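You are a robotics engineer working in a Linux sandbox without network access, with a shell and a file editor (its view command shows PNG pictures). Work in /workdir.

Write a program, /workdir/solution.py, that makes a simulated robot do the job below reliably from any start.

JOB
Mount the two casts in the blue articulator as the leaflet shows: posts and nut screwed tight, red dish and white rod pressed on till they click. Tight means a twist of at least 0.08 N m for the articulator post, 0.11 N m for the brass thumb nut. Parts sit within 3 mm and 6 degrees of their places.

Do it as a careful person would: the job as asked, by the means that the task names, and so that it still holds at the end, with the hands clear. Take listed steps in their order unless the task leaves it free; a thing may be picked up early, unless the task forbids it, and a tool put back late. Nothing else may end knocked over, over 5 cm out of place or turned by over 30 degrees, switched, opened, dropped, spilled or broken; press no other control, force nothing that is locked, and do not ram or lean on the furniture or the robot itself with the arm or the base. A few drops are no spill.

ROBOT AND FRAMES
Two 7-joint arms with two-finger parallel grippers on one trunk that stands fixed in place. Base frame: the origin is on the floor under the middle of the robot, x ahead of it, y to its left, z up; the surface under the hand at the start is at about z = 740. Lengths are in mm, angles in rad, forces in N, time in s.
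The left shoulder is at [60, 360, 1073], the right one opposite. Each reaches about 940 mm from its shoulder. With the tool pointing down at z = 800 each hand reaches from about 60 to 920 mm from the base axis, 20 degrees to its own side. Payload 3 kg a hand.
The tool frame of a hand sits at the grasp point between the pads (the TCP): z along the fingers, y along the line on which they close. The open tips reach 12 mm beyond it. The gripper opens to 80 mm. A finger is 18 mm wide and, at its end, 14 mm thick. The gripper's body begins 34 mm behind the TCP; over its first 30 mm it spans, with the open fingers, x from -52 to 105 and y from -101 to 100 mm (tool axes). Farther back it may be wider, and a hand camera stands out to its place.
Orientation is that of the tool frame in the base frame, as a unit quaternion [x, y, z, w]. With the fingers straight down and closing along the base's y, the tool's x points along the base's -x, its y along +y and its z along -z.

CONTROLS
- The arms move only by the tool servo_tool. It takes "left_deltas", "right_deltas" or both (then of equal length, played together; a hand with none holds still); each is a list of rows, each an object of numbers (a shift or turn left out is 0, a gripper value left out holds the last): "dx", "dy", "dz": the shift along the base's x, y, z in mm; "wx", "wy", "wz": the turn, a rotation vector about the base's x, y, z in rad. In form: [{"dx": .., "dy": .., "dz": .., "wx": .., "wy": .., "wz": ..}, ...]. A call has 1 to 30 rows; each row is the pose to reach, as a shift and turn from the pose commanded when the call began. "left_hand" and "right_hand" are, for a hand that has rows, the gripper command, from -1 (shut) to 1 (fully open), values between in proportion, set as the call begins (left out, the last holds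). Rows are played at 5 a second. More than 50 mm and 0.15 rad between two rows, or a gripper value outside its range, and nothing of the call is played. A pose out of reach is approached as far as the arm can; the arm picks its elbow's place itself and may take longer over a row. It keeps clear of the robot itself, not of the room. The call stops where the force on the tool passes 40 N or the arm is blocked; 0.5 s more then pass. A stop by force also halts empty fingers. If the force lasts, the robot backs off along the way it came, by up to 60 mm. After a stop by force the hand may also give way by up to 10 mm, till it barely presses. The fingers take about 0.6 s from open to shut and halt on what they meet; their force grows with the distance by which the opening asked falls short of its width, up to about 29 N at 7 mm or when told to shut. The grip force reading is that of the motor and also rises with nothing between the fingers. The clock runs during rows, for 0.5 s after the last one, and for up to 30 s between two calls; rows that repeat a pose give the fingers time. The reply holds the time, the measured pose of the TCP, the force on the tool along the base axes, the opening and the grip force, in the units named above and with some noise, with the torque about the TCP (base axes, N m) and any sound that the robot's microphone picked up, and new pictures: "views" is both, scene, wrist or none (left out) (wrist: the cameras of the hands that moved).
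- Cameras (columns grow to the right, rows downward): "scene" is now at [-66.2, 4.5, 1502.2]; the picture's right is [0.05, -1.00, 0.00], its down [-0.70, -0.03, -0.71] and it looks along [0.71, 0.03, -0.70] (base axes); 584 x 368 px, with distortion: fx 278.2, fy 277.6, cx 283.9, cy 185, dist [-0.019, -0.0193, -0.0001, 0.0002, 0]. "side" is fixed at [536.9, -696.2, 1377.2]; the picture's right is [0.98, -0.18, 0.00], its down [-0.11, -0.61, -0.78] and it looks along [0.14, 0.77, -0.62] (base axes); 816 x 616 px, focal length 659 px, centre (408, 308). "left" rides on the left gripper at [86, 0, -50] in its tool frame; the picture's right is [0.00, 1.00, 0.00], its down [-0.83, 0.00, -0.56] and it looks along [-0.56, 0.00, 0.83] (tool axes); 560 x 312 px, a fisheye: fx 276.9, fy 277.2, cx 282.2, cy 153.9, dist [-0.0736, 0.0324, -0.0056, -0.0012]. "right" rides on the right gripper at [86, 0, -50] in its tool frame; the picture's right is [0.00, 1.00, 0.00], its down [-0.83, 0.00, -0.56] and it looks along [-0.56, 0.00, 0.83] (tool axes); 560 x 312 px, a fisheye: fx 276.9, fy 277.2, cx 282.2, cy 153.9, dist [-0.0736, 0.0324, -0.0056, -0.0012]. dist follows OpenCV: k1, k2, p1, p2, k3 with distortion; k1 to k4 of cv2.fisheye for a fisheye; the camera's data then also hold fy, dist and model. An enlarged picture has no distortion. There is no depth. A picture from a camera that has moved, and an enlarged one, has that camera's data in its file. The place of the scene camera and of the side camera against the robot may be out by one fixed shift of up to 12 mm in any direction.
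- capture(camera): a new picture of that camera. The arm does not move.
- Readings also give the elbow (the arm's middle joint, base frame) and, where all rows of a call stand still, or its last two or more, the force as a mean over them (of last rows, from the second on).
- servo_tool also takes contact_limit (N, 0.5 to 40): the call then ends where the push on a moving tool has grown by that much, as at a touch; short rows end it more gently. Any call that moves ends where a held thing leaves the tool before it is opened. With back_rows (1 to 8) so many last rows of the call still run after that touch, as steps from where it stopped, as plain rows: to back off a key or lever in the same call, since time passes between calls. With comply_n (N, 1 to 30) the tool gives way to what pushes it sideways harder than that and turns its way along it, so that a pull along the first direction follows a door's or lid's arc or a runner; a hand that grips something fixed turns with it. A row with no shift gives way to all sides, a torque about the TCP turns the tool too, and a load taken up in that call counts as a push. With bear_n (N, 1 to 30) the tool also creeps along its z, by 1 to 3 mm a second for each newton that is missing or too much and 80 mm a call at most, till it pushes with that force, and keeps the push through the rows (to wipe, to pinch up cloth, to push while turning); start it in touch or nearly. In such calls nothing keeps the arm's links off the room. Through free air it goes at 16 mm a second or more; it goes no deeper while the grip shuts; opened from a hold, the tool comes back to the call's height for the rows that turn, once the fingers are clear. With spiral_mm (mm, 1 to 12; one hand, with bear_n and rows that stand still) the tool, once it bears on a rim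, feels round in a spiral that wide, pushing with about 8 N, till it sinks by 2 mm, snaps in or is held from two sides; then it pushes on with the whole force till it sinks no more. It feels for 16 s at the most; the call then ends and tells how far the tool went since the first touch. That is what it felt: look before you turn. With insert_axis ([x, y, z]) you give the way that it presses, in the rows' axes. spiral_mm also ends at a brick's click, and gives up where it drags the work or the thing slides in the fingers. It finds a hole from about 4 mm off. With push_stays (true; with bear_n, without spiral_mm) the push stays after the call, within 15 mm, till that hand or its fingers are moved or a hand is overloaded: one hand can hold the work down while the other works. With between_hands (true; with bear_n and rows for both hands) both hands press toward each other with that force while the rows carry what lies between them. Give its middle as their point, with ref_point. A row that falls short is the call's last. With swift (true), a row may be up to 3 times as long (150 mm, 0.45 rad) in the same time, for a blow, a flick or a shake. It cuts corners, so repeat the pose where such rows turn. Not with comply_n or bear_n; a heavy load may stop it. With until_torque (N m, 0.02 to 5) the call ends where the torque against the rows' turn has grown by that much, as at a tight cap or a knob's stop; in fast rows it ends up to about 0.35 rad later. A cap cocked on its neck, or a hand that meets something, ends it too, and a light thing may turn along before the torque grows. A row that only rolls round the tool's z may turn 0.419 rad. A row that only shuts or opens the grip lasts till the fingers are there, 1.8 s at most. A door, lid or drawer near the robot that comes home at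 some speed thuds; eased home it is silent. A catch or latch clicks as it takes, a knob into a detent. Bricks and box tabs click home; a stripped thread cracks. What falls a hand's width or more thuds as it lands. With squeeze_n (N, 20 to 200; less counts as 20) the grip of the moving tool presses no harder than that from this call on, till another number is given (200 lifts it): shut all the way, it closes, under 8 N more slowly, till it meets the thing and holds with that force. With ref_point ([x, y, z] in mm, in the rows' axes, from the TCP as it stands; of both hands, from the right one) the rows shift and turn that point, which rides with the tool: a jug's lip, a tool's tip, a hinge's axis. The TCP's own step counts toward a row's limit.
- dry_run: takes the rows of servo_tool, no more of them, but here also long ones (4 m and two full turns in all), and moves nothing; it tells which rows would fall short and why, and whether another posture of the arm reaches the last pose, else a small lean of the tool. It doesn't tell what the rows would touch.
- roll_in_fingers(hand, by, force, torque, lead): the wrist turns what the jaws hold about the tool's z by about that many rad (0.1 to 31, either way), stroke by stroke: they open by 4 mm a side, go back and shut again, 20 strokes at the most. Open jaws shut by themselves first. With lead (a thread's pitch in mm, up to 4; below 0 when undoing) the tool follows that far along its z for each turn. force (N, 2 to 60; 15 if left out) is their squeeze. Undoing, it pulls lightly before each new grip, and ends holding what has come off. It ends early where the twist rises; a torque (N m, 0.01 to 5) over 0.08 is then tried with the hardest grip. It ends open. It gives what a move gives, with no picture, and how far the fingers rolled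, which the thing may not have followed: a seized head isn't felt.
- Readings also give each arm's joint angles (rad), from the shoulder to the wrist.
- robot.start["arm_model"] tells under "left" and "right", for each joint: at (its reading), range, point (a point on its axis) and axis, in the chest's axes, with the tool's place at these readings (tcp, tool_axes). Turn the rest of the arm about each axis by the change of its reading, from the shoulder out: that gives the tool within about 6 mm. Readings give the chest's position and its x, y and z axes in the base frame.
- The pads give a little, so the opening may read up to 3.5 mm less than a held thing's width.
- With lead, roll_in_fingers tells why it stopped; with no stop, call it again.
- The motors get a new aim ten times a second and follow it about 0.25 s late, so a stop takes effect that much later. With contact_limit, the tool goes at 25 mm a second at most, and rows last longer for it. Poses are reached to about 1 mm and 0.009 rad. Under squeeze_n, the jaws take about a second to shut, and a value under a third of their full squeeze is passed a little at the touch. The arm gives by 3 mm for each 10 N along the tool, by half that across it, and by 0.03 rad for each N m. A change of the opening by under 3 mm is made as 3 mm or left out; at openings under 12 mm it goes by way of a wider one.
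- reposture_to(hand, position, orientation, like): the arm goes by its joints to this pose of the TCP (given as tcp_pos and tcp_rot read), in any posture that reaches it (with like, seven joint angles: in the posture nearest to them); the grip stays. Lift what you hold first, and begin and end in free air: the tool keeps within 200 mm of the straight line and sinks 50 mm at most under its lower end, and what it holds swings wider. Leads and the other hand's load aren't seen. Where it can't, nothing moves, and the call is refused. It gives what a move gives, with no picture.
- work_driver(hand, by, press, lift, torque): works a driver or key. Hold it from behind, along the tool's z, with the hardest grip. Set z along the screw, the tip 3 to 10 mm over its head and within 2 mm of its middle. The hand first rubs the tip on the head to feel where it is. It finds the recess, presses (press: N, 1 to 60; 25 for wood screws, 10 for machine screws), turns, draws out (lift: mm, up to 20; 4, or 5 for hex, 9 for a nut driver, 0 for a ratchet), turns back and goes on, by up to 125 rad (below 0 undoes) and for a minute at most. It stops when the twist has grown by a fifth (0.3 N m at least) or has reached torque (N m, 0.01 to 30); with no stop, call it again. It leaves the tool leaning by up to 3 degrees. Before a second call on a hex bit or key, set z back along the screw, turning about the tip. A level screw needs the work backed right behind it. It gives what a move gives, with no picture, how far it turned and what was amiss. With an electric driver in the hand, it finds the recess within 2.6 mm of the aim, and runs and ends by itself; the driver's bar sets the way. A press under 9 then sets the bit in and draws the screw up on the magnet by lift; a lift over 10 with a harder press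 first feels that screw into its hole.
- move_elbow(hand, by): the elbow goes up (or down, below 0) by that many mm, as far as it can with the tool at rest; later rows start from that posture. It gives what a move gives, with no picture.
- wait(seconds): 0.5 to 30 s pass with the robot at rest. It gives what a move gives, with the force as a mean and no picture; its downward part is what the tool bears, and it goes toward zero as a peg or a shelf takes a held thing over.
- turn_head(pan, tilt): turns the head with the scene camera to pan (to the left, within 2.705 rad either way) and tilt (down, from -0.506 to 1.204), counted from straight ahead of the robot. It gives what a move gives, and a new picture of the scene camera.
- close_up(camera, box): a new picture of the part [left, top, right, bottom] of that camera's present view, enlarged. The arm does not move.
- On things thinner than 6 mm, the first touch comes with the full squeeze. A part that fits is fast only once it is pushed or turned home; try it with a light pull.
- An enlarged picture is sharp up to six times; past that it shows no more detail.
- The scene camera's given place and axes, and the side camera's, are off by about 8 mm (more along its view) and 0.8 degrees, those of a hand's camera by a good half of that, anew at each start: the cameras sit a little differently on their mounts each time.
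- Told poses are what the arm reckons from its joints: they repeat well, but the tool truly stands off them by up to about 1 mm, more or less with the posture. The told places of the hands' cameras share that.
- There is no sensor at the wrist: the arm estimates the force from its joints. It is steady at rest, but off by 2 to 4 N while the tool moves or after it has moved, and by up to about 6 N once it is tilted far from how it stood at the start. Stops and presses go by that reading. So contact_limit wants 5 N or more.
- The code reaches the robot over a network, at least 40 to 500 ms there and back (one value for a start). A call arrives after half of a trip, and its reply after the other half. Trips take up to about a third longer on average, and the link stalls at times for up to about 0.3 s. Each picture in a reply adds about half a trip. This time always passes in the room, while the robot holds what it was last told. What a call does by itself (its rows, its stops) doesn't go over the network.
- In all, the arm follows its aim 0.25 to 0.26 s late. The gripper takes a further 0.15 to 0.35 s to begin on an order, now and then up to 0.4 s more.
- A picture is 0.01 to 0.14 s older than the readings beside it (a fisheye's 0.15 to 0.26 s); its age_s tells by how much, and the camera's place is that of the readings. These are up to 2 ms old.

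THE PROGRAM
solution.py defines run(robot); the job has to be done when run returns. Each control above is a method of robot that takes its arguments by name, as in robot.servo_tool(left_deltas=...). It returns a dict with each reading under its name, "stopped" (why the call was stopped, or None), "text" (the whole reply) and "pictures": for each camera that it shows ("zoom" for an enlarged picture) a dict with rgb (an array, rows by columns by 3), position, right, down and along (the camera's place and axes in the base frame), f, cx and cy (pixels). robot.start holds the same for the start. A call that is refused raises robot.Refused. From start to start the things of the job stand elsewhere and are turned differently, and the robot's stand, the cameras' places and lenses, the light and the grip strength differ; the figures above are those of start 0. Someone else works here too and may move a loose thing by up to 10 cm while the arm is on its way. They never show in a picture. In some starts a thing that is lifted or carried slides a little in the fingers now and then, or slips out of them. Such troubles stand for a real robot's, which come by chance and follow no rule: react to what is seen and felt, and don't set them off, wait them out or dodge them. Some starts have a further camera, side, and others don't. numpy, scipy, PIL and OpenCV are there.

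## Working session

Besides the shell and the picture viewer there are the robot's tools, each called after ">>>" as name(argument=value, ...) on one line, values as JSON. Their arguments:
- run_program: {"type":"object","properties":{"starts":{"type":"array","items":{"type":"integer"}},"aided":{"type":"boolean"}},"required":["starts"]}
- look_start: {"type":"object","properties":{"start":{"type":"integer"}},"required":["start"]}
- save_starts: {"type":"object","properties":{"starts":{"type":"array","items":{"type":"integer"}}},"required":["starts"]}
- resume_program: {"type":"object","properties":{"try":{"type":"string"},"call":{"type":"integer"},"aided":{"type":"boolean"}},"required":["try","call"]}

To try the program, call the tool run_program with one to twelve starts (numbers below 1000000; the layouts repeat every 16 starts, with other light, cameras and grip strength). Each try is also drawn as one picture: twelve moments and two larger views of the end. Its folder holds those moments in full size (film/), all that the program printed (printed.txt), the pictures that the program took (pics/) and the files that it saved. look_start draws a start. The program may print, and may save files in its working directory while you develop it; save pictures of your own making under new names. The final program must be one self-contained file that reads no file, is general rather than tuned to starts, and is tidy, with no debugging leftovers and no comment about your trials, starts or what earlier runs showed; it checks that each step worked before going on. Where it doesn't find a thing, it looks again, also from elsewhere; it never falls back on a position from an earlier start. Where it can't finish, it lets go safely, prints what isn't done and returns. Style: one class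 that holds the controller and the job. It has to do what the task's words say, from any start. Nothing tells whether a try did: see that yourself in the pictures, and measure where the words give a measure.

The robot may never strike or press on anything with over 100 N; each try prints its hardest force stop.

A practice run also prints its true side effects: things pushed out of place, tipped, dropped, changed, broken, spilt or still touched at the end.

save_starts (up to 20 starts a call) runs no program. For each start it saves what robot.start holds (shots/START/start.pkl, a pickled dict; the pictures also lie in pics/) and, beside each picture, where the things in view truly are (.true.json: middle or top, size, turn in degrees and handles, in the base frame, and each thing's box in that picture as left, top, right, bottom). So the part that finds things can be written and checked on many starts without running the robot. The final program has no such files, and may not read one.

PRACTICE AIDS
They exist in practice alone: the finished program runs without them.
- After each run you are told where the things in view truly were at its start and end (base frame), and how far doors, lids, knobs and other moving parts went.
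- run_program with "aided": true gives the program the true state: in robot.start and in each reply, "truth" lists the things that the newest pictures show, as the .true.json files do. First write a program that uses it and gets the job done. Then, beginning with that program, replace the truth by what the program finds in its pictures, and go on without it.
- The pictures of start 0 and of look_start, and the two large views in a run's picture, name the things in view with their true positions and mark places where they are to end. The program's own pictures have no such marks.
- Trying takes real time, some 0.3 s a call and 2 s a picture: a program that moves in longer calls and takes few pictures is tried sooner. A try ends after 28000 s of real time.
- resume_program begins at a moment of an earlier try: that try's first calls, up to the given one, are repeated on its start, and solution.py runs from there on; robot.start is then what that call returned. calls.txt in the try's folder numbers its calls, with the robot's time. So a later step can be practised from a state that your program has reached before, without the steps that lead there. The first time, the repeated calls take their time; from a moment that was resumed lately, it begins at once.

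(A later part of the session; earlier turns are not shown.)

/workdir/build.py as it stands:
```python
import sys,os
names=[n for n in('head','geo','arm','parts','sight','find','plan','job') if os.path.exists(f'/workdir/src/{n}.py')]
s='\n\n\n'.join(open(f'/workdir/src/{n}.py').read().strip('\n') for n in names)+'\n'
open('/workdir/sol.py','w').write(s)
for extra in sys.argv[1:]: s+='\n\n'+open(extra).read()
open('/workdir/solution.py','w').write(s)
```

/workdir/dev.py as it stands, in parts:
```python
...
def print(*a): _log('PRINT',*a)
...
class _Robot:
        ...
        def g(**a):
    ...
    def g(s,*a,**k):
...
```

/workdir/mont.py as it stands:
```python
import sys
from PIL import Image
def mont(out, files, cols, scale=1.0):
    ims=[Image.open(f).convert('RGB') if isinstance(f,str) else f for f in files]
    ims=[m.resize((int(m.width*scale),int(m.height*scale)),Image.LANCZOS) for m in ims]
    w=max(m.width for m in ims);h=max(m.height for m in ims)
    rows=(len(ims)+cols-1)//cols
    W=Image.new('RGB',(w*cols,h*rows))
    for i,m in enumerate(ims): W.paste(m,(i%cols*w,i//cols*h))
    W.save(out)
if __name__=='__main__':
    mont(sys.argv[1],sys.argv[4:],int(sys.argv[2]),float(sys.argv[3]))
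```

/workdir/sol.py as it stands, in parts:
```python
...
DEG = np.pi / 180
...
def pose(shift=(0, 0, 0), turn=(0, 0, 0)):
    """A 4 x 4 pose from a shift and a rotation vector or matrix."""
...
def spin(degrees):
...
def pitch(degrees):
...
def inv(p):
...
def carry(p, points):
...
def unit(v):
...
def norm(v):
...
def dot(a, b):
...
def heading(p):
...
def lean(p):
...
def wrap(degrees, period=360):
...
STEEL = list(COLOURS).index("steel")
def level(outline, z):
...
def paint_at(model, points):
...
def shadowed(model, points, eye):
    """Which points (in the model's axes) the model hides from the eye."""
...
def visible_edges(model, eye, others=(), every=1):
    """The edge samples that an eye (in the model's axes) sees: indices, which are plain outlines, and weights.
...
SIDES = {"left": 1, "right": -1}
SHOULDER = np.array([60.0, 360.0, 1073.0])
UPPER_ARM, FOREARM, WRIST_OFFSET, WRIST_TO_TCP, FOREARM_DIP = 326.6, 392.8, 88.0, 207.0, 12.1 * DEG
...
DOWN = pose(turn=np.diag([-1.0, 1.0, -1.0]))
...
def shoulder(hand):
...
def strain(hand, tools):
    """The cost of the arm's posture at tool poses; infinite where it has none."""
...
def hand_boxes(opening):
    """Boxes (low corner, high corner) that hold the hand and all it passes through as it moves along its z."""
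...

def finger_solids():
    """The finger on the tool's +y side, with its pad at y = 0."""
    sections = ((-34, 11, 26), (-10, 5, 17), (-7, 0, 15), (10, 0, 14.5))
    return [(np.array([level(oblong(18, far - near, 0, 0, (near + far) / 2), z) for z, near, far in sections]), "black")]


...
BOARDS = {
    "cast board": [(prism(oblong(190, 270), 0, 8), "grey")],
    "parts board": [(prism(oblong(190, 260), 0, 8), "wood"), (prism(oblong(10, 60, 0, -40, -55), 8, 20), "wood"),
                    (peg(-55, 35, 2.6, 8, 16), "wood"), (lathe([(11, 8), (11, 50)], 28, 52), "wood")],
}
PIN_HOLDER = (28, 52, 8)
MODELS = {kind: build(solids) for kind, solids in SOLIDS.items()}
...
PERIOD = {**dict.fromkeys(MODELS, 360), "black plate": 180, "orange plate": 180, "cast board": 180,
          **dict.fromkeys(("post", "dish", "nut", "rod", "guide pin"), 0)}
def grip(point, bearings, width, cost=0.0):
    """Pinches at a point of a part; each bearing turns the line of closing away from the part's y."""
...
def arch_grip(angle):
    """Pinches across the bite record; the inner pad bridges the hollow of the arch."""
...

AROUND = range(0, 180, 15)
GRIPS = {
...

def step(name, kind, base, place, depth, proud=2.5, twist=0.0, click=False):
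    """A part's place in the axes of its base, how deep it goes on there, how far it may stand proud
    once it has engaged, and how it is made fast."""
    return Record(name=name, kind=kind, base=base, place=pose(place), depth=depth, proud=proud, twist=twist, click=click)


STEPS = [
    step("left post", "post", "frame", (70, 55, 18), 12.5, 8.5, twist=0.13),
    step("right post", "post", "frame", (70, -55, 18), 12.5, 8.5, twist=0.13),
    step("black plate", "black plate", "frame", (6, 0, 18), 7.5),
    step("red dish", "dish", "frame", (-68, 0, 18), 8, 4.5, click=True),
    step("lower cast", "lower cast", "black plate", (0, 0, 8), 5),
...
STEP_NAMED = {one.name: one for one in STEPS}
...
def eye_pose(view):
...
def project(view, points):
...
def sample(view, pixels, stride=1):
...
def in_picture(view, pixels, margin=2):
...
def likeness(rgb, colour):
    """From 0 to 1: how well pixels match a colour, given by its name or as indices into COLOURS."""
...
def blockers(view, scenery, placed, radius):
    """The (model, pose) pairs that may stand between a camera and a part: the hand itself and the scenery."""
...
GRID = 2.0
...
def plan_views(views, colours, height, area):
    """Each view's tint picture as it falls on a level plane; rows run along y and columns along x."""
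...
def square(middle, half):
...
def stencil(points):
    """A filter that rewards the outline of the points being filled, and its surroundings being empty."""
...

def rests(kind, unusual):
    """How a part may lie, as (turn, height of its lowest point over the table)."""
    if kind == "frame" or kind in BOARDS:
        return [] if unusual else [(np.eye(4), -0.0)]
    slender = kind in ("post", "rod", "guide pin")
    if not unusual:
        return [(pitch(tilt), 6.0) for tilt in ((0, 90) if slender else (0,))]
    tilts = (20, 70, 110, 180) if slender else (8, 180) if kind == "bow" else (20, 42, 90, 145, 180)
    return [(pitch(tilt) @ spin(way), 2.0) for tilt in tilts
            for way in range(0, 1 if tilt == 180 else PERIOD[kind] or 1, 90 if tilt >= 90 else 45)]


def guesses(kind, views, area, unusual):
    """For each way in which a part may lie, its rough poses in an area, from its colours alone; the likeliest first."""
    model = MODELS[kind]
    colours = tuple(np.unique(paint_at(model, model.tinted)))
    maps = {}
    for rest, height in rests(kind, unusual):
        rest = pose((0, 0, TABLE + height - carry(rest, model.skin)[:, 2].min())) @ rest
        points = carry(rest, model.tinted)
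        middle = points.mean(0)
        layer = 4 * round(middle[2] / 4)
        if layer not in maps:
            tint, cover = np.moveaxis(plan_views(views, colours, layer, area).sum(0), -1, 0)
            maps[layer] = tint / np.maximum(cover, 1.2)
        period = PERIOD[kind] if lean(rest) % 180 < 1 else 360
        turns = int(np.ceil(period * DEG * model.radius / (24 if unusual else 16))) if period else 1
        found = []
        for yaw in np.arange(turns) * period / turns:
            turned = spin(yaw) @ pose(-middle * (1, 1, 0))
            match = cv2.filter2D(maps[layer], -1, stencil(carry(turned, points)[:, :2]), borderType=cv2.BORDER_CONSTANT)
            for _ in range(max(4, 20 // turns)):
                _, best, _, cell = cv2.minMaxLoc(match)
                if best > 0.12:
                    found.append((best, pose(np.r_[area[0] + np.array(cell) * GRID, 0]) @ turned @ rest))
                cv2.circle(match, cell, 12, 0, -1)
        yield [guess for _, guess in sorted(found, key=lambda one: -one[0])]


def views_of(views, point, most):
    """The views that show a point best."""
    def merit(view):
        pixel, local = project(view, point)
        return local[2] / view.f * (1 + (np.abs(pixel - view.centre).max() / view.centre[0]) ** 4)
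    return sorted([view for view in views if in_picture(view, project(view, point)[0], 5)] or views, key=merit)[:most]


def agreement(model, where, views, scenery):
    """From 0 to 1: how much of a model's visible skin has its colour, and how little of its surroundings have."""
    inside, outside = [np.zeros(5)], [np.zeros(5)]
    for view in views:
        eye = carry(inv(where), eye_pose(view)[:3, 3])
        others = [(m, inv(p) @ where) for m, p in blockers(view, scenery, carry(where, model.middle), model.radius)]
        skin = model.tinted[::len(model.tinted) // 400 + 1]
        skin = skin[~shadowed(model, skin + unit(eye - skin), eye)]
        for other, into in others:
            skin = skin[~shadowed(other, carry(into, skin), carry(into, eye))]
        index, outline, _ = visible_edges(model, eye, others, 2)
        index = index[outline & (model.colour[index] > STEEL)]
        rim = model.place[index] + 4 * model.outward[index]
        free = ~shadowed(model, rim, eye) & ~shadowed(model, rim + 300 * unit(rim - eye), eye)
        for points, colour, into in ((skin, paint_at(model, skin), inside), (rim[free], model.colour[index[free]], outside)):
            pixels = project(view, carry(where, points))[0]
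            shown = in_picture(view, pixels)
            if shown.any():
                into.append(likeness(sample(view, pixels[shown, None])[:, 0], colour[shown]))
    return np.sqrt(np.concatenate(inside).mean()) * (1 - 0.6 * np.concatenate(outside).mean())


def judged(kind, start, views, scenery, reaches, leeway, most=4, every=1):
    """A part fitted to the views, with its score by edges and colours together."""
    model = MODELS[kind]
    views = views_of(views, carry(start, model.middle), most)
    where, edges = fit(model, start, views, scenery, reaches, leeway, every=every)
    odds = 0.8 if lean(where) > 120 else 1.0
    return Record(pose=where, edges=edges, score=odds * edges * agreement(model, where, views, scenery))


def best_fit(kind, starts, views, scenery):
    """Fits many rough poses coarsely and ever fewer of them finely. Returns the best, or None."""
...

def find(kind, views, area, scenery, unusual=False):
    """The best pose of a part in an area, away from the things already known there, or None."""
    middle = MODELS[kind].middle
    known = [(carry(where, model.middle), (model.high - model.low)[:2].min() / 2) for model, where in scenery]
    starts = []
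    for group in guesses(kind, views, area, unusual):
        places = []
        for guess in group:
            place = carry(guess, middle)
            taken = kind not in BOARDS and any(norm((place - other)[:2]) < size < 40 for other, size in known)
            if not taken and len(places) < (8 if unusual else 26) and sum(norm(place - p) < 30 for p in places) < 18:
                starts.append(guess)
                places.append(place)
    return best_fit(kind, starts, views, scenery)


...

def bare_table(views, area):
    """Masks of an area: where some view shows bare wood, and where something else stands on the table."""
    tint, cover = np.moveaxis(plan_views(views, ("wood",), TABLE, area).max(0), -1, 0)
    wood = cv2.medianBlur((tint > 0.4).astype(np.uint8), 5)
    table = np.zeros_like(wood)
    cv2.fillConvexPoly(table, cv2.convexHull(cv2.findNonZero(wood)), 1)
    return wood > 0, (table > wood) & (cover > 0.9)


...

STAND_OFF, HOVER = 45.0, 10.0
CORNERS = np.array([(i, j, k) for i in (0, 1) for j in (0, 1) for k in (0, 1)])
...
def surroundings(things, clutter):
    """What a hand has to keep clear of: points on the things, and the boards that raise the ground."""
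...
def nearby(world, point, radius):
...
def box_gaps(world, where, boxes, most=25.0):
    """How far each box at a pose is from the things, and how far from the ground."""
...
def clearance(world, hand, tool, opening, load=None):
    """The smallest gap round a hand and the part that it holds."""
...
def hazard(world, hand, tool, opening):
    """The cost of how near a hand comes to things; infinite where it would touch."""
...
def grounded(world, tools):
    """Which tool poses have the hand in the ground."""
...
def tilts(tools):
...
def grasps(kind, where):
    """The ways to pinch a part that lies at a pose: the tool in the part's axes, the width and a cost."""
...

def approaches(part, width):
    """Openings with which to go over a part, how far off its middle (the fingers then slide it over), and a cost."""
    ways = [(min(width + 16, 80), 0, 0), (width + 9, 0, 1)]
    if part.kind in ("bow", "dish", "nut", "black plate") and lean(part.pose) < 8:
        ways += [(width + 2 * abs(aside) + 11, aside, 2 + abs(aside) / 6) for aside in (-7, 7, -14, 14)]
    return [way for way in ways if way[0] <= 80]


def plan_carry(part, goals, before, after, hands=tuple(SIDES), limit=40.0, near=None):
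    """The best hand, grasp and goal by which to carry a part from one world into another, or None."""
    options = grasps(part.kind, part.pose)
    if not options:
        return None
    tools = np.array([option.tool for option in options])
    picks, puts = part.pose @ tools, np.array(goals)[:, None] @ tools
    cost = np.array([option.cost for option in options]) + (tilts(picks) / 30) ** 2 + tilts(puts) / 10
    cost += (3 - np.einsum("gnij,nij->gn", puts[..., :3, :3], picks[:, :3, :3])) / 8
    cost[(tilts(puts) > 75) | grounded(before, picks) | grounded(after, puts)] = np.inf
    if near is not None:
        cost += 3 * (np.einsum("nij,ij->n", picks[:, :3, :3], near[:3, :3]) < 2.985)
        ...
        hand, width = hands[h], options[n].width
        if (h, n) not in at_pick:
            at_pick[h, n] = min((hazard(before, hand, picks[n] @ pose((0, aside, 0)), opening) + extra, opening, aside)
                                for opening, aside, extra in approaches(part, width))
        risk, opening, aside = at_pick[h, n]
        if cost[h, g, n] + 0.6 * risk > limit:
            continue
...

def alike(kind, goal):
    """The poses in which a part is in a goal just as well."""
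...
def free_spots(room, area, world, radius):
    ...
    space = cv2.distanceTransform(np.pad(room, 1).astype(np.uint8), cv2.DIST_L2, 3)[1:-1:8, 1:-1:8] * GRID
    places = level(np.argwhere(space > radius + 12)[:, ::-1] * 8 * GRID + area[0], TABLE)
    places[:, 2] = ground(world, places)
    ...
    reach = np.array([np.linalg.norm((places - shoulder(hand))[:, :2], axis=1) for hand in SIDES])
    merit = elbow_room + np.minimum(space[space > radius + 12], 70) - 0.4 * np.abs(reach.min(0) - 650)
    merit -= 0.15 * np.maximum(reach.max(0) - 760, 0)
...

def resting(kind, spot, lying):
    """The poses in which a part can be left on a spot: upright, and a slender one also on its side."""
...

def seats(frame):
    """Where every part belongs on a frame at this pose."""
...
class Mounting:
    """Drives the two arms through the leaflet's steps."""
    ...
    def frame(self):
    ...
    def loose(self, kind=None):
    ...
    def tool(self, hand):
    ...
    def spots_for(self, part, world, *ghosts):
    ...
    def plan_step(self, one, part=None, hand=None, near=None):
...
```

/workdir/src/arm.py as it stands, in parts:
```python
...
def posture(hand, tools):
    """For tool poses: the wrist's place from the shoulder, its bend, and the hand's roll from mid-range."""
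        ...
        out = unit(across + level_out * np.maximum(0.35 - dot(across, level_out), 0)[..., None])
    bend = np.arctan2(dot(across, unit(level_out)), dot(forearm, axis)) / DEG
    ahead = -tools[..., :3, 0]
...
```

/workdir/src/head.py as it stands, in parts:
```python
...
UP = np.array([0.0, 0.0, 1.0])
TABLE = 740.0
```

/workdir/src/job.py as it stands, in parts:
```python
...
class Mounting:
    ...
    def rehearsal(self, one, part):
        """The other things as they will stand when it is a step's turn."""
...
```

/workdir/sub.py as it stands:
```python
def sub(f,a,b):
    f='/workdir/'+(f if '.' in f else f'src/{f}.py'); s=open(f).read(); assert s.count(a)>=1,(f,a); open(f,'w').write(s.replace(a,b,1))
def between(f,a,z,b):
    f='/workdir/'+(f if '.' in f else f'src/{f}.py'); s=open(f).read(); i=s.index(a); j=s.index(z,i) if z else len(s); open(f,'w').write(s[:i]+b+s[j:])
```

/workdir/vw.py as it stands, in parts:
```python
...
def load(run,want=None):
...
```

```bash
cd /workdir && cp -r src src_v1 && cat > e1.py <<'E'
from sub import *
# ---- grips
between('parts','AROUND = range','def step(','''def end_grip(length, cost):
    """Pinches a round part by its two ends."""
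    return [Record(at=pose((0, 0, length / 2), (way * 90 * DEG, 0, 0)), width=length, cost=cost) for way in (-1, 1)]


def plate_grips(z):
    """Pinches a square plate by two sides, or at a pinch by two corners."""
    return grip((0, 0, z), [0, 90], 52) + grip((0, 0, z), [45, 135], 65.3, 5) + grip((0, 0, z), [32, 58, 122, 148], 64.1, 8)


def plaster_grips(z, cost):
    return grip((0, 0, z), [0], 52.4, cost) + grip((0, 0, z), [90], 48.4, cost + 0.3) + grip((0, 0, z), [45, 135], 56.5, cost + 5)


def base_grips(z, cost):
    """Pinches the base of a cast, mostly between a facet and the corner across from it."""
    slanted = [grip((x, y * side, z), [bearing * side], width, cost + 5)
               for x, y, bearing, width in ((-1.6, -9, 65.3, 61), (8.9, 0, 20.6, 64.6)) for side in (-1, 1)]
    return grip((-2.5, 0, z), [90], 57, cost) + grip((6.7, 0, z), [0], 67, cost + 4) + sum(slanted, [])


AROUND = range(0, 180, 15)
GRIPS = {
    "frame": grip((-68, 0, 23.3), [90], 6),
    "post": grip((0, 0, 74), AROUND, 21) + grip((0, 0, 56), AROUND, 21.6, 1) + grip((0, 0, 25), AROUND, 20, 8),
    "black plate": plate_grips(5),
    "dish": grip((0, 0, 7), AROUND, 32) + end_grip(13, 6),
    "lower cast": base_grips(22, 0) + plaster_grips(7, 5),
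    "bite record": [one for angle in (0, 0.45, -0.45, 0.72, -0.72, 1.0, -1.0) for one in arch_grip(angle)],
    "upper cast": plaster_grips(35, 0) + base_grips(21, 6),
    "orange plate": plate_grips(10.3) + grip((0, 0, 29), range(0, 180, 30), 6, 8),
    "bow": [one for x in (26, 36, 14, 2, -10, -40) for one in grip((x, 0, 18), [0], 36.3 + x / 11.6, abs(x - 26) / 4)]
           + grip((64, 32, 18), [90], 30, 10) + grip((64, -32, 18), [90], 30, 10),
    "nut": grip((0, 0, 8.6), AROUND, 27.2) + end_grip(14, 6),
    "rod": [one for z in (29, 35, 22, 9) for one in grip((0, 0, z), AROUND, 14, abs(z - 29) / 15)] + end_grip(44, 2),
    "guide pin": grip((0, 0, 131), AROUND, 16) + grip((0, 0, 100), AROUND, 8, 4) + grip((0, 0, 65), AROUND, 8, 10),
}


''')
sub('parts','or at a pinch by two corners','or by two corners')
# ---- arm
sub('arm','SHOULDER = np','OTHER = {"left": "right", "right": "left"}\nSHOULDER = np')
sub('arm','def finger_solids','''def hand_cloud(tool, opening):
    """Points that fill a hand, for the other one to keep clear of."""
    grids = [np.meshgrid(*(np.linspace(a, b, int((b - a) / (5 if n < 6 else 14)) + 2) for a, b in box.T))
             for n, box in enumerate(np.maximum(hand_boxes(opening), -170))]
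    return carry(tool, np.concatenate([np.stack(grid, -1).reshape(-1, 3) for grid in grids]))


def finger_solids''')
# ---- plan
sub('plan','def approaches','''def pinches(kind, grasp):
    """Whether the fingers can shut to a grasp's width, with no wider piece of the part in their way."""
    x, y, z = carry(inv(grasp.tool), MODELS[kind].coarse).T
    return not ((np.abs(x) < 8) & (np.abs(z - 1.5) < 9.5) & (np.abs(np.abs(y) - grasp.width / 2 - 9) < 6.5)).any()


def approaches''')
sub('plan','''limit=40.0, near=None):
    """The best hand, grasp and goal by which to carry a part from one world into another, or None."""''','''limit=40.0, near=None, taker=None):
    """The best hand, grasp and goal by which to carry a part from one world into another, or None.

    It prefers to begin near a given tool pose. A taker is the other hand, in the part's axes, that is to get the part.
    """''')
sub('plan','(tilts(puts) > 75)','(tilts(puts) > (100 if taker else 75))')
sub('plan','''        if (h, n) not in at_pick:
''','''        if (h, n) not in at_pick:
            at_pick[h, n] = (np.inf, 0, 0)
            if not pinches(part.kind, options[n]) or taker and not apart(taker, options[n]):
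                continue
''')
sub('plan','def plan_carry','''def apart(taker, grasp):
    """Whether a hand on a grasp keeps clear of the other hand, also as it lets go."""
    gaps = box_gaps(taker, grasp.tool, hand_boxes(grasp.width + 5), 14.0)[0]
    return gaps[:6].min() > 5 and gaps[6:].min() > 13


def plan_carry''')
sub('plan','def seats','''def plan_handover(part, before, after, spots, middle, hands=tuple(SIDES), near=None):
    """How one hand can lift a toppled part and hold it out, for the other to take it and set it down upright, or None."""
    best = None
    for giver in hands:
        taker = OTHER[giver]
        upright = pose(min(spots, key=lambda spot: abs(norm(spot - shoulder(taker)) - 700)))
        takes = {}
        for grasp in sorted(grasps(part.kind, upright), key=lambda one: one.cost + tilts(one.tool) / 10):
            way = (grasp.width, *np.rint(grasp.tool[:3, 1:3] * (1, 3)).flat)
            if (way not in takes and len(takes) < 14 and tilts(grasp.tool) < 40 and pinches(part.kind, grasp)
                    and np.isfinite(hazard(after, taker, upright @ grasp.tool, grasp.width + 10))):
                takes[way] = grasp
        turns = [spin(azimuth * SIDES[taker]) @ pitch(-tilt) @ DOWN @ spin(roll)
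                 for azimuth in (-90, -60) for tilt in (90, 65, 40) for roll in range(0, 360, 45)]
        for shift in ((0, -170, 190), (0, 170, 190), (0, -170, 260), (0, 170, 260), (0, 0, 310)):
            world = nearby(after, middle + shift, 400)
            tools = [tool for tool in pose(middle + shift) @ np.array(turns) if strain(taker, tool) < 3
                     and np.isfinite(strain(taker, tool @ pose((0, 0, -APART)))) and clearance(world, taker, tool, 80) > 18]
            for grasp in takes.values() if tools else ():
                opening = min(grasp.width + 14, 80)
                other = surroundings([], np.r_[hand_cloud(grasp.tool, opening), hand_cloud(grasp.tool, grasp.width)])
                extra = grasp.cost + tilts(grasp.tool) / 10 + shift[2] / 40
                plan = plan_carry(part, [tool @ inv(grasp.tool) for tool in tools], before, after, (giver,),
                                  (best.cost if best else 55) - extra, near, other)
                if plan and clearance(world, giver, plan.goal @ plan.grasp, 80, Record(kind=part.kind, held=inv(plan.grasp))) > 15:
                    best, plan.cost = plan, plan.cost + extra
                    best.then = Record(part=part, hand=taker, grasp=grasp.tool, width=grasp.width, opening=opening, aside=0)
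    return best


def seats''')
sub('plan','STAND_OFF, HOVER = 45.0, 10.0','STAND_OFF, HOVER, APART = 45.0, 10.0, 100.0')
E
python e1.py && python build.py && cat > t22.py <<'E'
from data import *
import sol, __main__
S=pickle.load(open('runs/016_start6/state_137.pkl','rb'))
m=Mounting.__new__(Mounting); m.__dict__.update(S)
def d(p): return 'NONE' if not p else f'{p.hand[0]}{p.cost:.0f} w{p.width:.0f} {tilts(p.part.pose@p.grasp):.0f}/{tilts(p.goal@p.grasp):.0f}'+(f' a{p.aside}' if p.aside else '')
if __name__=='__main__':
  t=time.time(); print(d(m.plan_step(STEP_NAMED['black plate'])),time.time()-t)
  for kind,turn in (('black plate',180),('dish',180),('dish',90),('nut',180),('lower cast',180),('upper cast',180),('upper cast',90),('orange plate',150),('bow',180)):
    p=m.loose(kind)[0]; old=p.pose; R=spin(20)@pitch(turn)
    p.pose=pose((690,200,748-carry(R,MODELS[kind].coarse)[:,2].min()))@R
    t=time.time(); w=m.world(p); h=plan_handover(p,m.world(),w,m.spots_for(p,w),m.frame.pose[:3,3])
    print(kind,turn,d(h),h and (h.goal[:3,3].round(),h.then.width,round(tilts(h.then.grasp)),round(tilts(h.goal@h.then.grasp))),'%.0fs'%(time.time()-t),flush=True); p.pose=old
E
python t22.py
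```

```text
NONE 2.3764030933380127
black plate 180 l24 w52 22/99 (array([707., 260., 993.]), 52, 0, 65) 7s
dish 180 NONE None 19s
dish 90 NONE None 33s
nut 180 NONE None 18s
lower cast 180 r22 w52 46/54 (array([701., 228., 933.]), 57, 10, 90) 11s
upper cast 180 l27 w57 10/80 (array([ 700.,  -49., 1006.]), 52.4, 35, 65) 8s
upper cast 90 NONE None 22s
orange plate 150 l19 w52 5/89 (array([707., 261., 993.]), 52, 0, 65) 11sTraceback (most recent call last):
  File "/workdir/t22.py", line 11, in <module>
    t=time.time(); w=m.world(p); h=plan_handover(p,m.world(),w,m.spots_for(p,w),m.frame.pose[:3,3])
                                   ~~~~~~~~~~~~~^^^^^^^^^^^^^^^^^^^^^^^^^^^^^^^^^^^^^^^^^^^^^^^^^^^
  File "/workdir/sol.py", line 1168, in plan_handover
    upright = pose(min(spots, key=lambda spot: abs(norm(spot - shoulder(taker)) - 700)))
                   ~~~^^^^^^^^^^^^^^^^^^^^^^^^^^^^^^^^^^^^^^^^^^^^^^^^^^^^^^^^^^^^^^^^^
ValueError: min() iterable argument is empty
```

```bash
cd /workdir && cat > t23.py <<'E'
from t22 import *
mid=m.frame.pose[:3,3]
for hand in SIDES:
  for sh in ((0,-170,190),(0,170,190)):
    for az in (-90,-60):
      T=np.array([pose(mid+sh)@spin(az*SIDES[hand])@pitch(-90)@DOWN@spin(r) for r in range(0,360,45)])
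      w,b,r=posture(hand,T); print(hand,sh,az,np.linalg.norm(w[0]).round(),b[0].round(),strain(hand,T).round(1),[round(clearance(m.world(),hand,t,80)) for t in T])
p=m.loose('black plate')[0]; print(p.pose.round(2),[ (k,t.pose[:3,3].round()) for k,t in m.mounted.items()])
W=m.world(); res=[]
for o in grasps(p.kind,p.pose):
    T=p.pose@o.tool; g,ov=box_gaps(W,T,hand_boxes(min(o.width+9,80)),12.)
    res.append((min(g.min(),ov.min()),g.argmin(),o.width,round(tilts(T)),round(heading(T@DOWN)),round(T[2,3]),float(strain('left',T).round(1)),float(strain('right',T).round(1)),g[6:].min().round(1)))
for r in sorted(res,key=lambda r:(-r[0],-r[-1]))[:10]: print(r)
E
python t23.py
```

```text
left (0, -170, 190) -90 631.0 -69.0 [inf inf inf inf inf inf inf inf] [25, 0, 9, 0, 25, 25, 9, 0]
left (0, -170, 190) -60 580.0 -63.0 [inf inf inf inf inf inf inf inf] [25, 22, 4, 0, 25, 25, 4, 0]
left (0, 170, 190) -90 600.0 98.0 [0.  1.  inf 0.5 0.  0.  0.  0. ] [3, 23, 11, 23, 25, 23, 11, 23]
left (0, 170, 190) -60 498.0 -77.0 [inf inf inf inf inf inf inf inf] [25, 24, 24, 24, 25, 25, 24, 24]
right (0, -170, 190) -90 592.0 -85.0 [inf inf inf inf inf inf inf inf] [3, 0, 9, 23, 25, 0, 9, 23]
right (0, -170, 190) -60 503.0 -70.0 [inf inf inf inf inf inf inf inf] [25, 0, 6, 25, 25, 0, 6, 25]
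right (0, 170, 190) -90 697.0 -50.0 [inf inf inf inf inf inf inf inf] [25, 0, 25, 25, 25, 0, 25, 0]
right (0, 170, 190) -60 702.0 -42.0 [inf inf inf inf inf inf inf inf] [25, 25, 25, 25, 25, 25, 25, 22]
[[-9.9000e-01 -1.1000e-01  0.0000e+00  7.5603e+02]
 [ 1.1000e-01 -9.9000e-01 -0.0000e+00  7.5360e+01]
 [ 0.0000e+00 -0.0000e+00  1.0000e+00  7.5758e+02]
 [ 0.0000e+00  0.0000e+00  0.0000e+00  1.0000e+00]] [('frame', array([700.,  79., 739.])), ('left post', array([771., 135., 757.])), ('right post', array([770.,  24., 758.]))]
(np.float64(0.6471371801518444), np.int64(8), 64.1, 10, -128, 772, 1.7, inf, np.float64(0.6))
(np.float64(0.0), np.int64(0), 52, 46, 174, 772, 2.4, 0.5, np.float64(1.2))
(np.float64(0.0), np.int64(0), 52, 0, 174, 763, 1.1, inf, np.float64(0.0))
(np.float64(0.0), np.int64(0), 52, 0, 174, 767, 1.0, inf, np.float64(0.0))
(np.float64(0.0), np.int64(1), 52, 0, 174, 770, 1.0, inf, np.float64(0.0))
(np.float64(0.0), np.int64(1), 52, 0, 174, 772, 1.0, inf, np.float64(0.0))
(np.float64(0.0), np.int64(0), 52, 10, 174, 763, 0.1, inf, np.float64(0.0))
(np.float64(0.0), np.int64(0), 52, 10, 174, 767, 0.1, inf, np.float64(0.0))
(np.float64(0.0), np.int64(0), 52, 10, 174, 770, 0.1, inf, np.float64(0.0))
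(np.float64(0.0), np.int64(4), 52, 10, 174, 772, 0.1, inf, np.float64(0.0))
```

```bash
cd /workdir && cat > e2.py <<'E'
from sub import *
sub('arm','bend = np.arctan2(dot(across, unit(level_out)), dot(forearm, axis))','bend = np.arctan2(dot(across, out), dot(forearm, axis))')
between('parts','def plate_grips','def plaster_grips','''def plate_grips(z):
    """Pinches a square plate by two sides, in their middle or toward one end, or by two corners."""
    ends = [grip((x, 0, z), [0], 52, 4) + grip((0, x, z), [90], 52, 4) for x in (-12, 12)]
    corners = grip((0, 0, z), [45, 135], 65.3, 5) + grip((0, 0, z), [32, 58, 122, 148], 64.1, 8)
    return grip((0, 0, z), [0, 90], 52) + sum(ends, []) + corners


''')
sub('plan','''    places = level(np.argwhere(space > radius + 12)''','''    roomy = space > min(radius + 12, space.max() - 8)
    places = level(np.argwhere(roomy)''')
sub('plan','space[space > radius + 12]','space[roomy]')
E
python e2.py && python build.py && python t22.py
```

```text
NONE 4.7124717235565186
black plate 180 l18 w52 10/80 (array([700., -77., 999.]), 52, 0, 90) 12s
dish 180 l17 w32 10/87 (array([700., -77., 929.]), 32, 0, 90) 24s
dish 90 NONE None 39s
nut 180 l19 w27 0/90 (array([700., -75., 999.]), 27.2, 0, 90) 36s
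lower cast 180 l20 w67 22/68 (array([ 700.,  -69., 1001.]), 57, 0, 90) 13s
upper cast 180 l23 w57 10/80 (array([700., 288., 999.]), 52.4, 0, 90) 10s
upper cast 90 NONE None 25s
orange plate 150 l15 w52 5/55 (array([700., -76., 999.]), 52, 0, 90) 18s
bow 180 l23 w36 10/80 (array([700., 267., 973.]), 38.54137931034482, 0, 90) 29s
```

```bash
cd /workdir && cat > t23.py <<'E'
from t22 import *
p=m.loose('black plate')[0]
W=m.world(); res=[]
for o in grasps(p.kind,p.pose):
    T=p.pose@o.tool
    if o.width==52 and 30<tilts(T)<60 and T[0,2]>0.3 and o.cost>3.9:
        g,ov=box_gaps(W,T,hand_boxes(min(o.width+9,80)),12.)
        res.append((float(min(g.min(),ov.min()).round(1)),round(tilts(T)),round(heading(T@DOWN)),T[:3,3].round().tolist(),g.round().astype(int).tolist()))
for r in sorted(res,key=lambda r:(-r[0],-sum(r[-1])))[:6]: print(r)
E
python t23.py
```

```text
(0.5, 46, 174, [744.0, 77.0, 772.0], [1, 10, 12, 1, 10, 12, 12, 12, 12, 8, 12, 12, 12, 12])
(0.4, 35, 174, [744.0, 77.0, 772.0], [0, 12, 12, 0, 9, 12, 9, 12, 12, 12, 12, 12, 12, 12])
(0.0, 35, 174, [744.0, 77.0, 770.0], [0, 10, 12, 0, 9, 12, 9, 12, 12, 12, 12, 12, 12, 12])
(0.0, 35, 174, [744.0, 77.0, 767.0], [0, 8, 12, 0, 8, 12, 9, 12, 12, 12, 12, 12, 12, 12])
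(0.0, 46, 174, [744.0, 77.0, 770.0], [0, 9, 12, 0, 9, 12, 12, 12, 12, 6, 12, 12, 12, 12])
(0.0, 35, 174, [744.0, 77.0, 763.0], [0, 6, 12, 0, 6, 12, 9, 12, 12, 12, 12, 12, 12, 12])
```

```bash
cd /workdir && cat > e3.py <<'E'
from sub import *
sub('parts','ends = [grip((x, 0, z), [0], 52, 4) + grip((0, x, z), [90], 52, 4) for x in (-12, 12)]','ends = [grip((x, 0, z + 2.4), [0], 52, 4) + grip((0, x, z + 2.4), [90], 52, 4) for x in (-12, 12)]')
between('plan','def pinches','def approaches','''def pinches(kind, grasp):
    """Whether the pads get a fair hold at a grasp, with no wider piece of the part in their way."""
    x, y, z = carry(inv(grasp.tool), MODELS[kind].skin).T
    inset, beyond = np.minimum(9 - np.abs(x), 12 - z)[z > -8], np.abs(y[z > -8]) - grasp.width / 2
    return (inset[np.abs(beyond) < 2] > 3.6).any() and not (inset[np.abs(beyond - 9) < 6.5] > 1).any()


''')
between('plan','def resting','def plan_handover','''def resting(kind, spot, turn):
    """The pose in which a part, turned so, touches the ground with its middle over a spot."""
    model = MODELS[kind]
    return pose(spot - (*carry(turn, model.middle)[:2], carry(turn, model.coarse)[:, 2].min())) @ turn


def plan_relay(part, seat, before, after, later, spots):
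    """The best carry to a free spot from which the part can later be brought to its seat, or None.

    A slender part that lies may also be laid down again. Another may be set down aslant, to tip onto its underside.
    """
    kind, best = part.kind, None
    tilts_at_rest = [0] * (kind != "guide pin") + [90] * (kind in SLENDER and lean(part.pose) > 45)
    axis = unit(np.cross(part.pose[2, :3], UP))
    slants = (0, 18, 33) if kind not in SLENDER and lean(part.pose) > 45 else (0,)
    for spot in spots:
        for tilt in tilts_at_rest:
            for yaw in range(0, 360 if tilt else PERIOD[kind] or 1, 45):
                there = Record(kind=kind, pose=resting(kind, spot, spin(yaw) @ pitch(tilt)), failed=[])
                goals = [resting(kind, spot, turn @ pose(turn=axis * slant * DEG))
                         for turn in alike(kind, spin(yaw) @ pitch(tilt)) for slant in slants]
                limit = best.total if best else 50.0
                first = plan_carry(part, goals, before, after, limit=limit - 2)
                second = first and plan_carry(there, alike(kind, seat), later, later, limit=limit - first.cost)
                if second:
                    best, first.total, first.goals, first.rest = first, first.cost + second.cost, goals, there.pose
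        if best and best.total < 25:
            break
    return best


''')
sub('parts','PIN_HOLDER =','SLENDER = ("post", "rod", "guide pin")\nPIN_HOLDER =')
# ---- finding at several heights
between('find','def rests','def views_of','''def rests(kind, unusual):
    """How a part may lie, as (turn, height of its lowest point over the table)."""
    if kind == "frame" or kind in BOARDS:
        return [] if unusual else [(np.eye(4), 0.0)]
    if not unusual:
        return [(pitch(tilt), 6.0) for tilt in ((0, 90) if kind in SLENDER else (0,))]
    tilts = (20, 45, 70, 110, 180) if kind in SLENDER else (8, 25, 50, 180) if kind == "bow" else (20, 42, 65, 90, 145, 180)
    return [(pitch(tilt) @ spin(way), 2.0) for tilt in tilts
            for way in range(0, 1 if tilt == 180 else PERIOD[kind] or 1, 90 if tilt > 60 else 45)]


def guesses(kind, views, area, unusual, floors):
    """For each way in which a part may lie, its rough poses in an area and at some heights over the table,
    from its colours alone; the likeliest first."""
    model = MODELS[kind]
    colours = tuple(np.unique(paint_at(model, model.tinted)))
    maps = {}
    for rest, height in rests(kind, unusual):
        rest = pose((0, 0, TABLE + height - carry(rest, model.skin)[:, 2].min())) @ rest
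        points = carry(rest, model.tinted)
        middle = points.mean(0)
        period = PERIOD[kind] if lean(rest) % 180 < 1 else 360
        turns = int(np.ceil(period * DEG * model.radius / (24 if unusual else 16))) if period else 1
        found = []
        for yaw in np.arange(turns) * period / turns:
            turned = spin(yaw) @ pose(-middle * (1, 1, 0))
            shape = stencil(carry(turned, points)[:, :2])
            for floor in floors:
                layer = 4 * round((middle[2] + floor) / 4)
                if layer not in maps:
                    tint, cover = np.moveaxis(plan_views(views, colours, layer, area).sum(0), -1, 0)
                    maps[layer] = tint / np.maximum(cover, 1.2)
                match = cv2.filter2D(maps[layer], -1, shape, borderType=cv2.BORDER_CONSTANT)
                for _ in range(max(4, 20 // turns)):
                    _, best, _, cell = cv2.minMaxLoc(match)
                    if best > 0.12:
                        found.append((best, pose(np.r_[area[0] + np.array(cell) * GRID, floor]) @ turned @ rest))
                    cv2.circle(match, cell, 12, 0, -1)
        yield [guess for _, guess in sorted(found, key=lambda one: -one[0])]


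''')
between('find','def agreement','def judged','''def tints(model, where, view, scenery):
    """How well the picture has a model's colours: at the samples of its skin that are in sight, and just outside it."""
    eye = carry(inv(where), eye_pose(view)[:3, 3])
    others = [(m, inv(p) @ where) for m, p in blockers(view, scenery, carry(where, model.middle), model.radius)]
    skin = model.tinted[::len(model.tinted) // 400 + 1]
    skin = skin[~shadowed(model, skin + unit(eye - skin), eye)]
    for other, into in others:
        skin = skin[~shadowed(other, carry(into, skin), carry(into, eye))]
    index, outline, _ = visible_edges(model, eye, others, 2)
    index = index[outline & (model.colour[index] > STEEL)]
    rim = model.place[index] + 4 * model.outward[index]
    free = ~shadowed(model, rim, eye) & ~shadowed(model, rim + 300 * unit(rim - eye), eye)
    for points, colour in ((skin, paint_at(model, skin)), (rim[free], model.colour[index[free]])):
        pixels = project(view, carry(where, points))[0]
        shown = in_picture(view, pixels)
        yield likeness(sample(view, pixels[shown, None])[:, 0], colour[shown]) if shown.any() else np.zeros(0)


def agreement(model, where, views, scenery):
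    """From 0 to 1: how much of a model's visible skin has its colour, and how little of its surroundings have."""
    inside, outside = (np.concatenate([np.zeros(5), *each]).mean()
                       for each in zip(*(tints(model, where, view, scenery) for view in views)))
    return np.sqrt(inside) * (1 - 0.6 * outside)


''')
between('find','def find(','def bare_table','''def find(kind, views, area, scenery, unusual=False, floors=(0,)):
    """The best pose of a part in an area, away from the things already known there, or None."""
    middle = MODELS[kind].middle
    known = [(carry(where, model.middle), (model.high - model.low)[:2].min() / 2) for model, where in scenery
             if model is MODELS[kind] or max(floors) == 0 and kind not in BOARDS]
    starts = []
    for group in guesses(kind, views, area, unusual, floors):
        places = []
        for guess in group:
            place = carry(guess, middle)
            taken = any(norm((place - other)[:2]) < size < 40 for other, size in known)
            if not taken and len(places) < (8 if unusual else 26) and sum(norm(place - p) < 30 for p in places) < 18:
                starts.append(guess)
                places.append(place)
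    return best_fit(kind, starts, views, scenery)


def find_any_way(kind, views, area, scenery, floors=(0,), enough=0.28):
    """Like find, but unless a usual way of lying fits well enough it also tries the part tilted and toppled."""
    usual = find(kind, views, area, scenery, False, floors)
    if usual and usual.score > enough and abs(wrap(lean(usual.pose), 90)) < 4:
        return usual
    if usual and usual.score > 0.25:
        area = square(carry(usual.pose, MODELS[kind].middle), MODELS[kind].radius + 30)
    other = find(kind, views, area, scenery, True, floors)
    return other if other and (not usual or other.score > 1.05 * usual.score) else usual


def likeliest(fits):
    return max(filter(None, fits), key=lambda one: one.score, default=Record(score=0.0))


''')
E
python e3.py && python build.py && cat > t24.py <<'E'
from t22 import *
t=time.time(); print(d(m.plan_step(STEP_NAMED['black plate'])),time.time()-t)
for kind,turn in (('dish',90),('nut',90),('lower cast',80),('upper cast',100),('bite record',90),('post',90),('guide pin',90),('black plate',70)):
    p=(m.loose(kind) or [m.mounted['left post']])[0]; old=p.pose; R=spin(20)@pitch(turn); one=[s for s in STEPS if s.kind==kind][0]
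    p.pose=resting(kind,np.array([690,220,748]),R)
    t=time.time(); later=m.rehearsal(one,p); after=surroundings(m.others(p),m.clutter)
    h=plan_relay(p,seats(m.frame.pose)[one.name],m.world(),after,surroundings(later,m.clutter),m.spots_for(p,after))
    print(kind,turn,'direct',d(plan_carry(p,alike(kind,seats(m.frame.pose)[one.name]),m.world(),surroundings(later,m.clutter))),'relay',d(h),h and (h.goal[:3,3].round(),round(lean(h.goal)),round(h.total)),'%.0fs'%(time.time()-t),flush=True); p.pose=old
E
python t24.py
```

```text
l15 w52 35/35 3.502060651779175
dish 90 direct NONE relay NONE None 1s
nut 90 direct NONE relay NONE None 1s
lower cast 80 direct NONE relay NONE None 1s
upper cast 100 direct NONE relay NONE None 1s
bite record 90 direct NONE relay NONE None 1sTraceback (most recent call last):
  File "/workdir/t24.py", line 7, in <module>
    h=plan_relay(p,seats(m.frame.pose)[one.name],m.world(),after,surroundings(later,m.clutter),m.spots_for(p,after))
  File "/workdir/sol.py", line 1159, in plan_relay
    tilts_at_rest = [0] * (kind != "guide pin") + [90] * (kind in SLENDER and lean(part.pose) > 45)
                                                  ~~~~~^~~~~~~~~~~~~~~~~~~~~~~~~~~~~~~~~~~~~~~~~~~~
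TypeError: can't multiply sequence by non-int of type 'numpy.bool'
```

```bash
cd /workdir && python - <<'E'
from sub import *
sub('plan','''    tilts_at_rest = [0] * (kind != "guide pin") + [90] * (kind in SLENDER and lean(part.pose) > 45)
''','''    toppled = bool(lean(part.pose) > 45)
    tilts_at_rest = [0] * (kind != "guide pin") + [90] * (toppled and kind in SLENDER)
''')
sub('plan','if kind not in SLENDER and lean(part.pose) > 45 else','if toppled and kind not in SLENDER else')
E
python build.py; cat > t23.py <<'E'
from t22 import *
p=m.loose('dish')[0]; p.pose=resting('dish',np.array([690,220,748]),spin(20)@pitch(90)); print(p.pose.round(1), m.spots_for(p,m.world(p)))
W=m.world()
for o in grasps(p.kind,p.pose):
    T=p.pose@o.tool
    if 40<tilts(T)<50 and o.cost<1.2: 
        g,ov=box_gaps(W,T,hand_boxes(o.width+9),12.)
        print(round(o.cost,1),round(tilts(o.tool)),round(heading(T@DOWN)),pinches('dish',o),grounded(W,T),g.min().round(1),g.argmin(),ov.min().round(1),ov.argmin(),strain('left',T).round(1))
E
python t23.py
```

```text
[[ 0.000e+00 -3.000e-01  9.000e-01  6.839e+02]
 [ 0.000e+00  9.000e-01  3.000e-01  2.178e+02]
 [-1.000e+00  0.000e+00  0.000e+00  7.640e+02]
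 [ 0.000e+00  0.000e+00  0.000e+00  1.000e+00]] [array([ 866.05465984, -231.99589992,  740.        ]), array([ 866.05465984, -135.99589992,  740.        ]), array([882.05465984, -39.99589992, 740.        ]), array([850.05465984, 232.00410008, 740.        ]), array([ 914.05465984, -311.99589992,  740.        ]), array([882.05465984,  56.00410008, 740.        ])]
0.0 46 20 True False 0.0 6 1.1 0 inf
0.6 46 20 True False 0.0 6 5.1 0 inf
1.0 46 20 True False 0.0 6 8.1 0 inf
0.0 134 20 True True 0.0 6 -19.3 10 0.7
0.6 134 20 True True 0.0 6 -15.3 10 0.7
1.0 134 20 True True 0.0 6 -12.3 10 0.7
0.0 46 -160 True True 0.0 6 -27.3 10 inf
0.6 46 -160 True True 0.0 6 -23.3 10 inf
1.1 46 -160 True True 0.0 6 -20.3 10 inf
0.0 134 -160 True False 0.0 6 1.1 0 0.0
0.6 134 -160 True False 0.0 6 5.1 0 0.0
1.1 134 -160 True False 0.0 6 8.1 0 0.0
1.0 46 26 True False 0.0 6 -7.6 3 inf
1.0 134 14 True True 0.0 6 -22.0 10 1.0
1.0 46 -154 True True 0.0 6 -22.0 10 inf
1.0 134 -166 True False 0.0 6 -7.6 0 0.0
1.0 46 -166 True True 0.0 6 -22.0 10 3.5
1.0 134 -154 True False 0.0 6 -7.6 3 inf
1.0 46 14 True False 0.0 6 -7.6 0 3.1
1.0 134 26 True True 0.0 6 -22.0 10 inf
```

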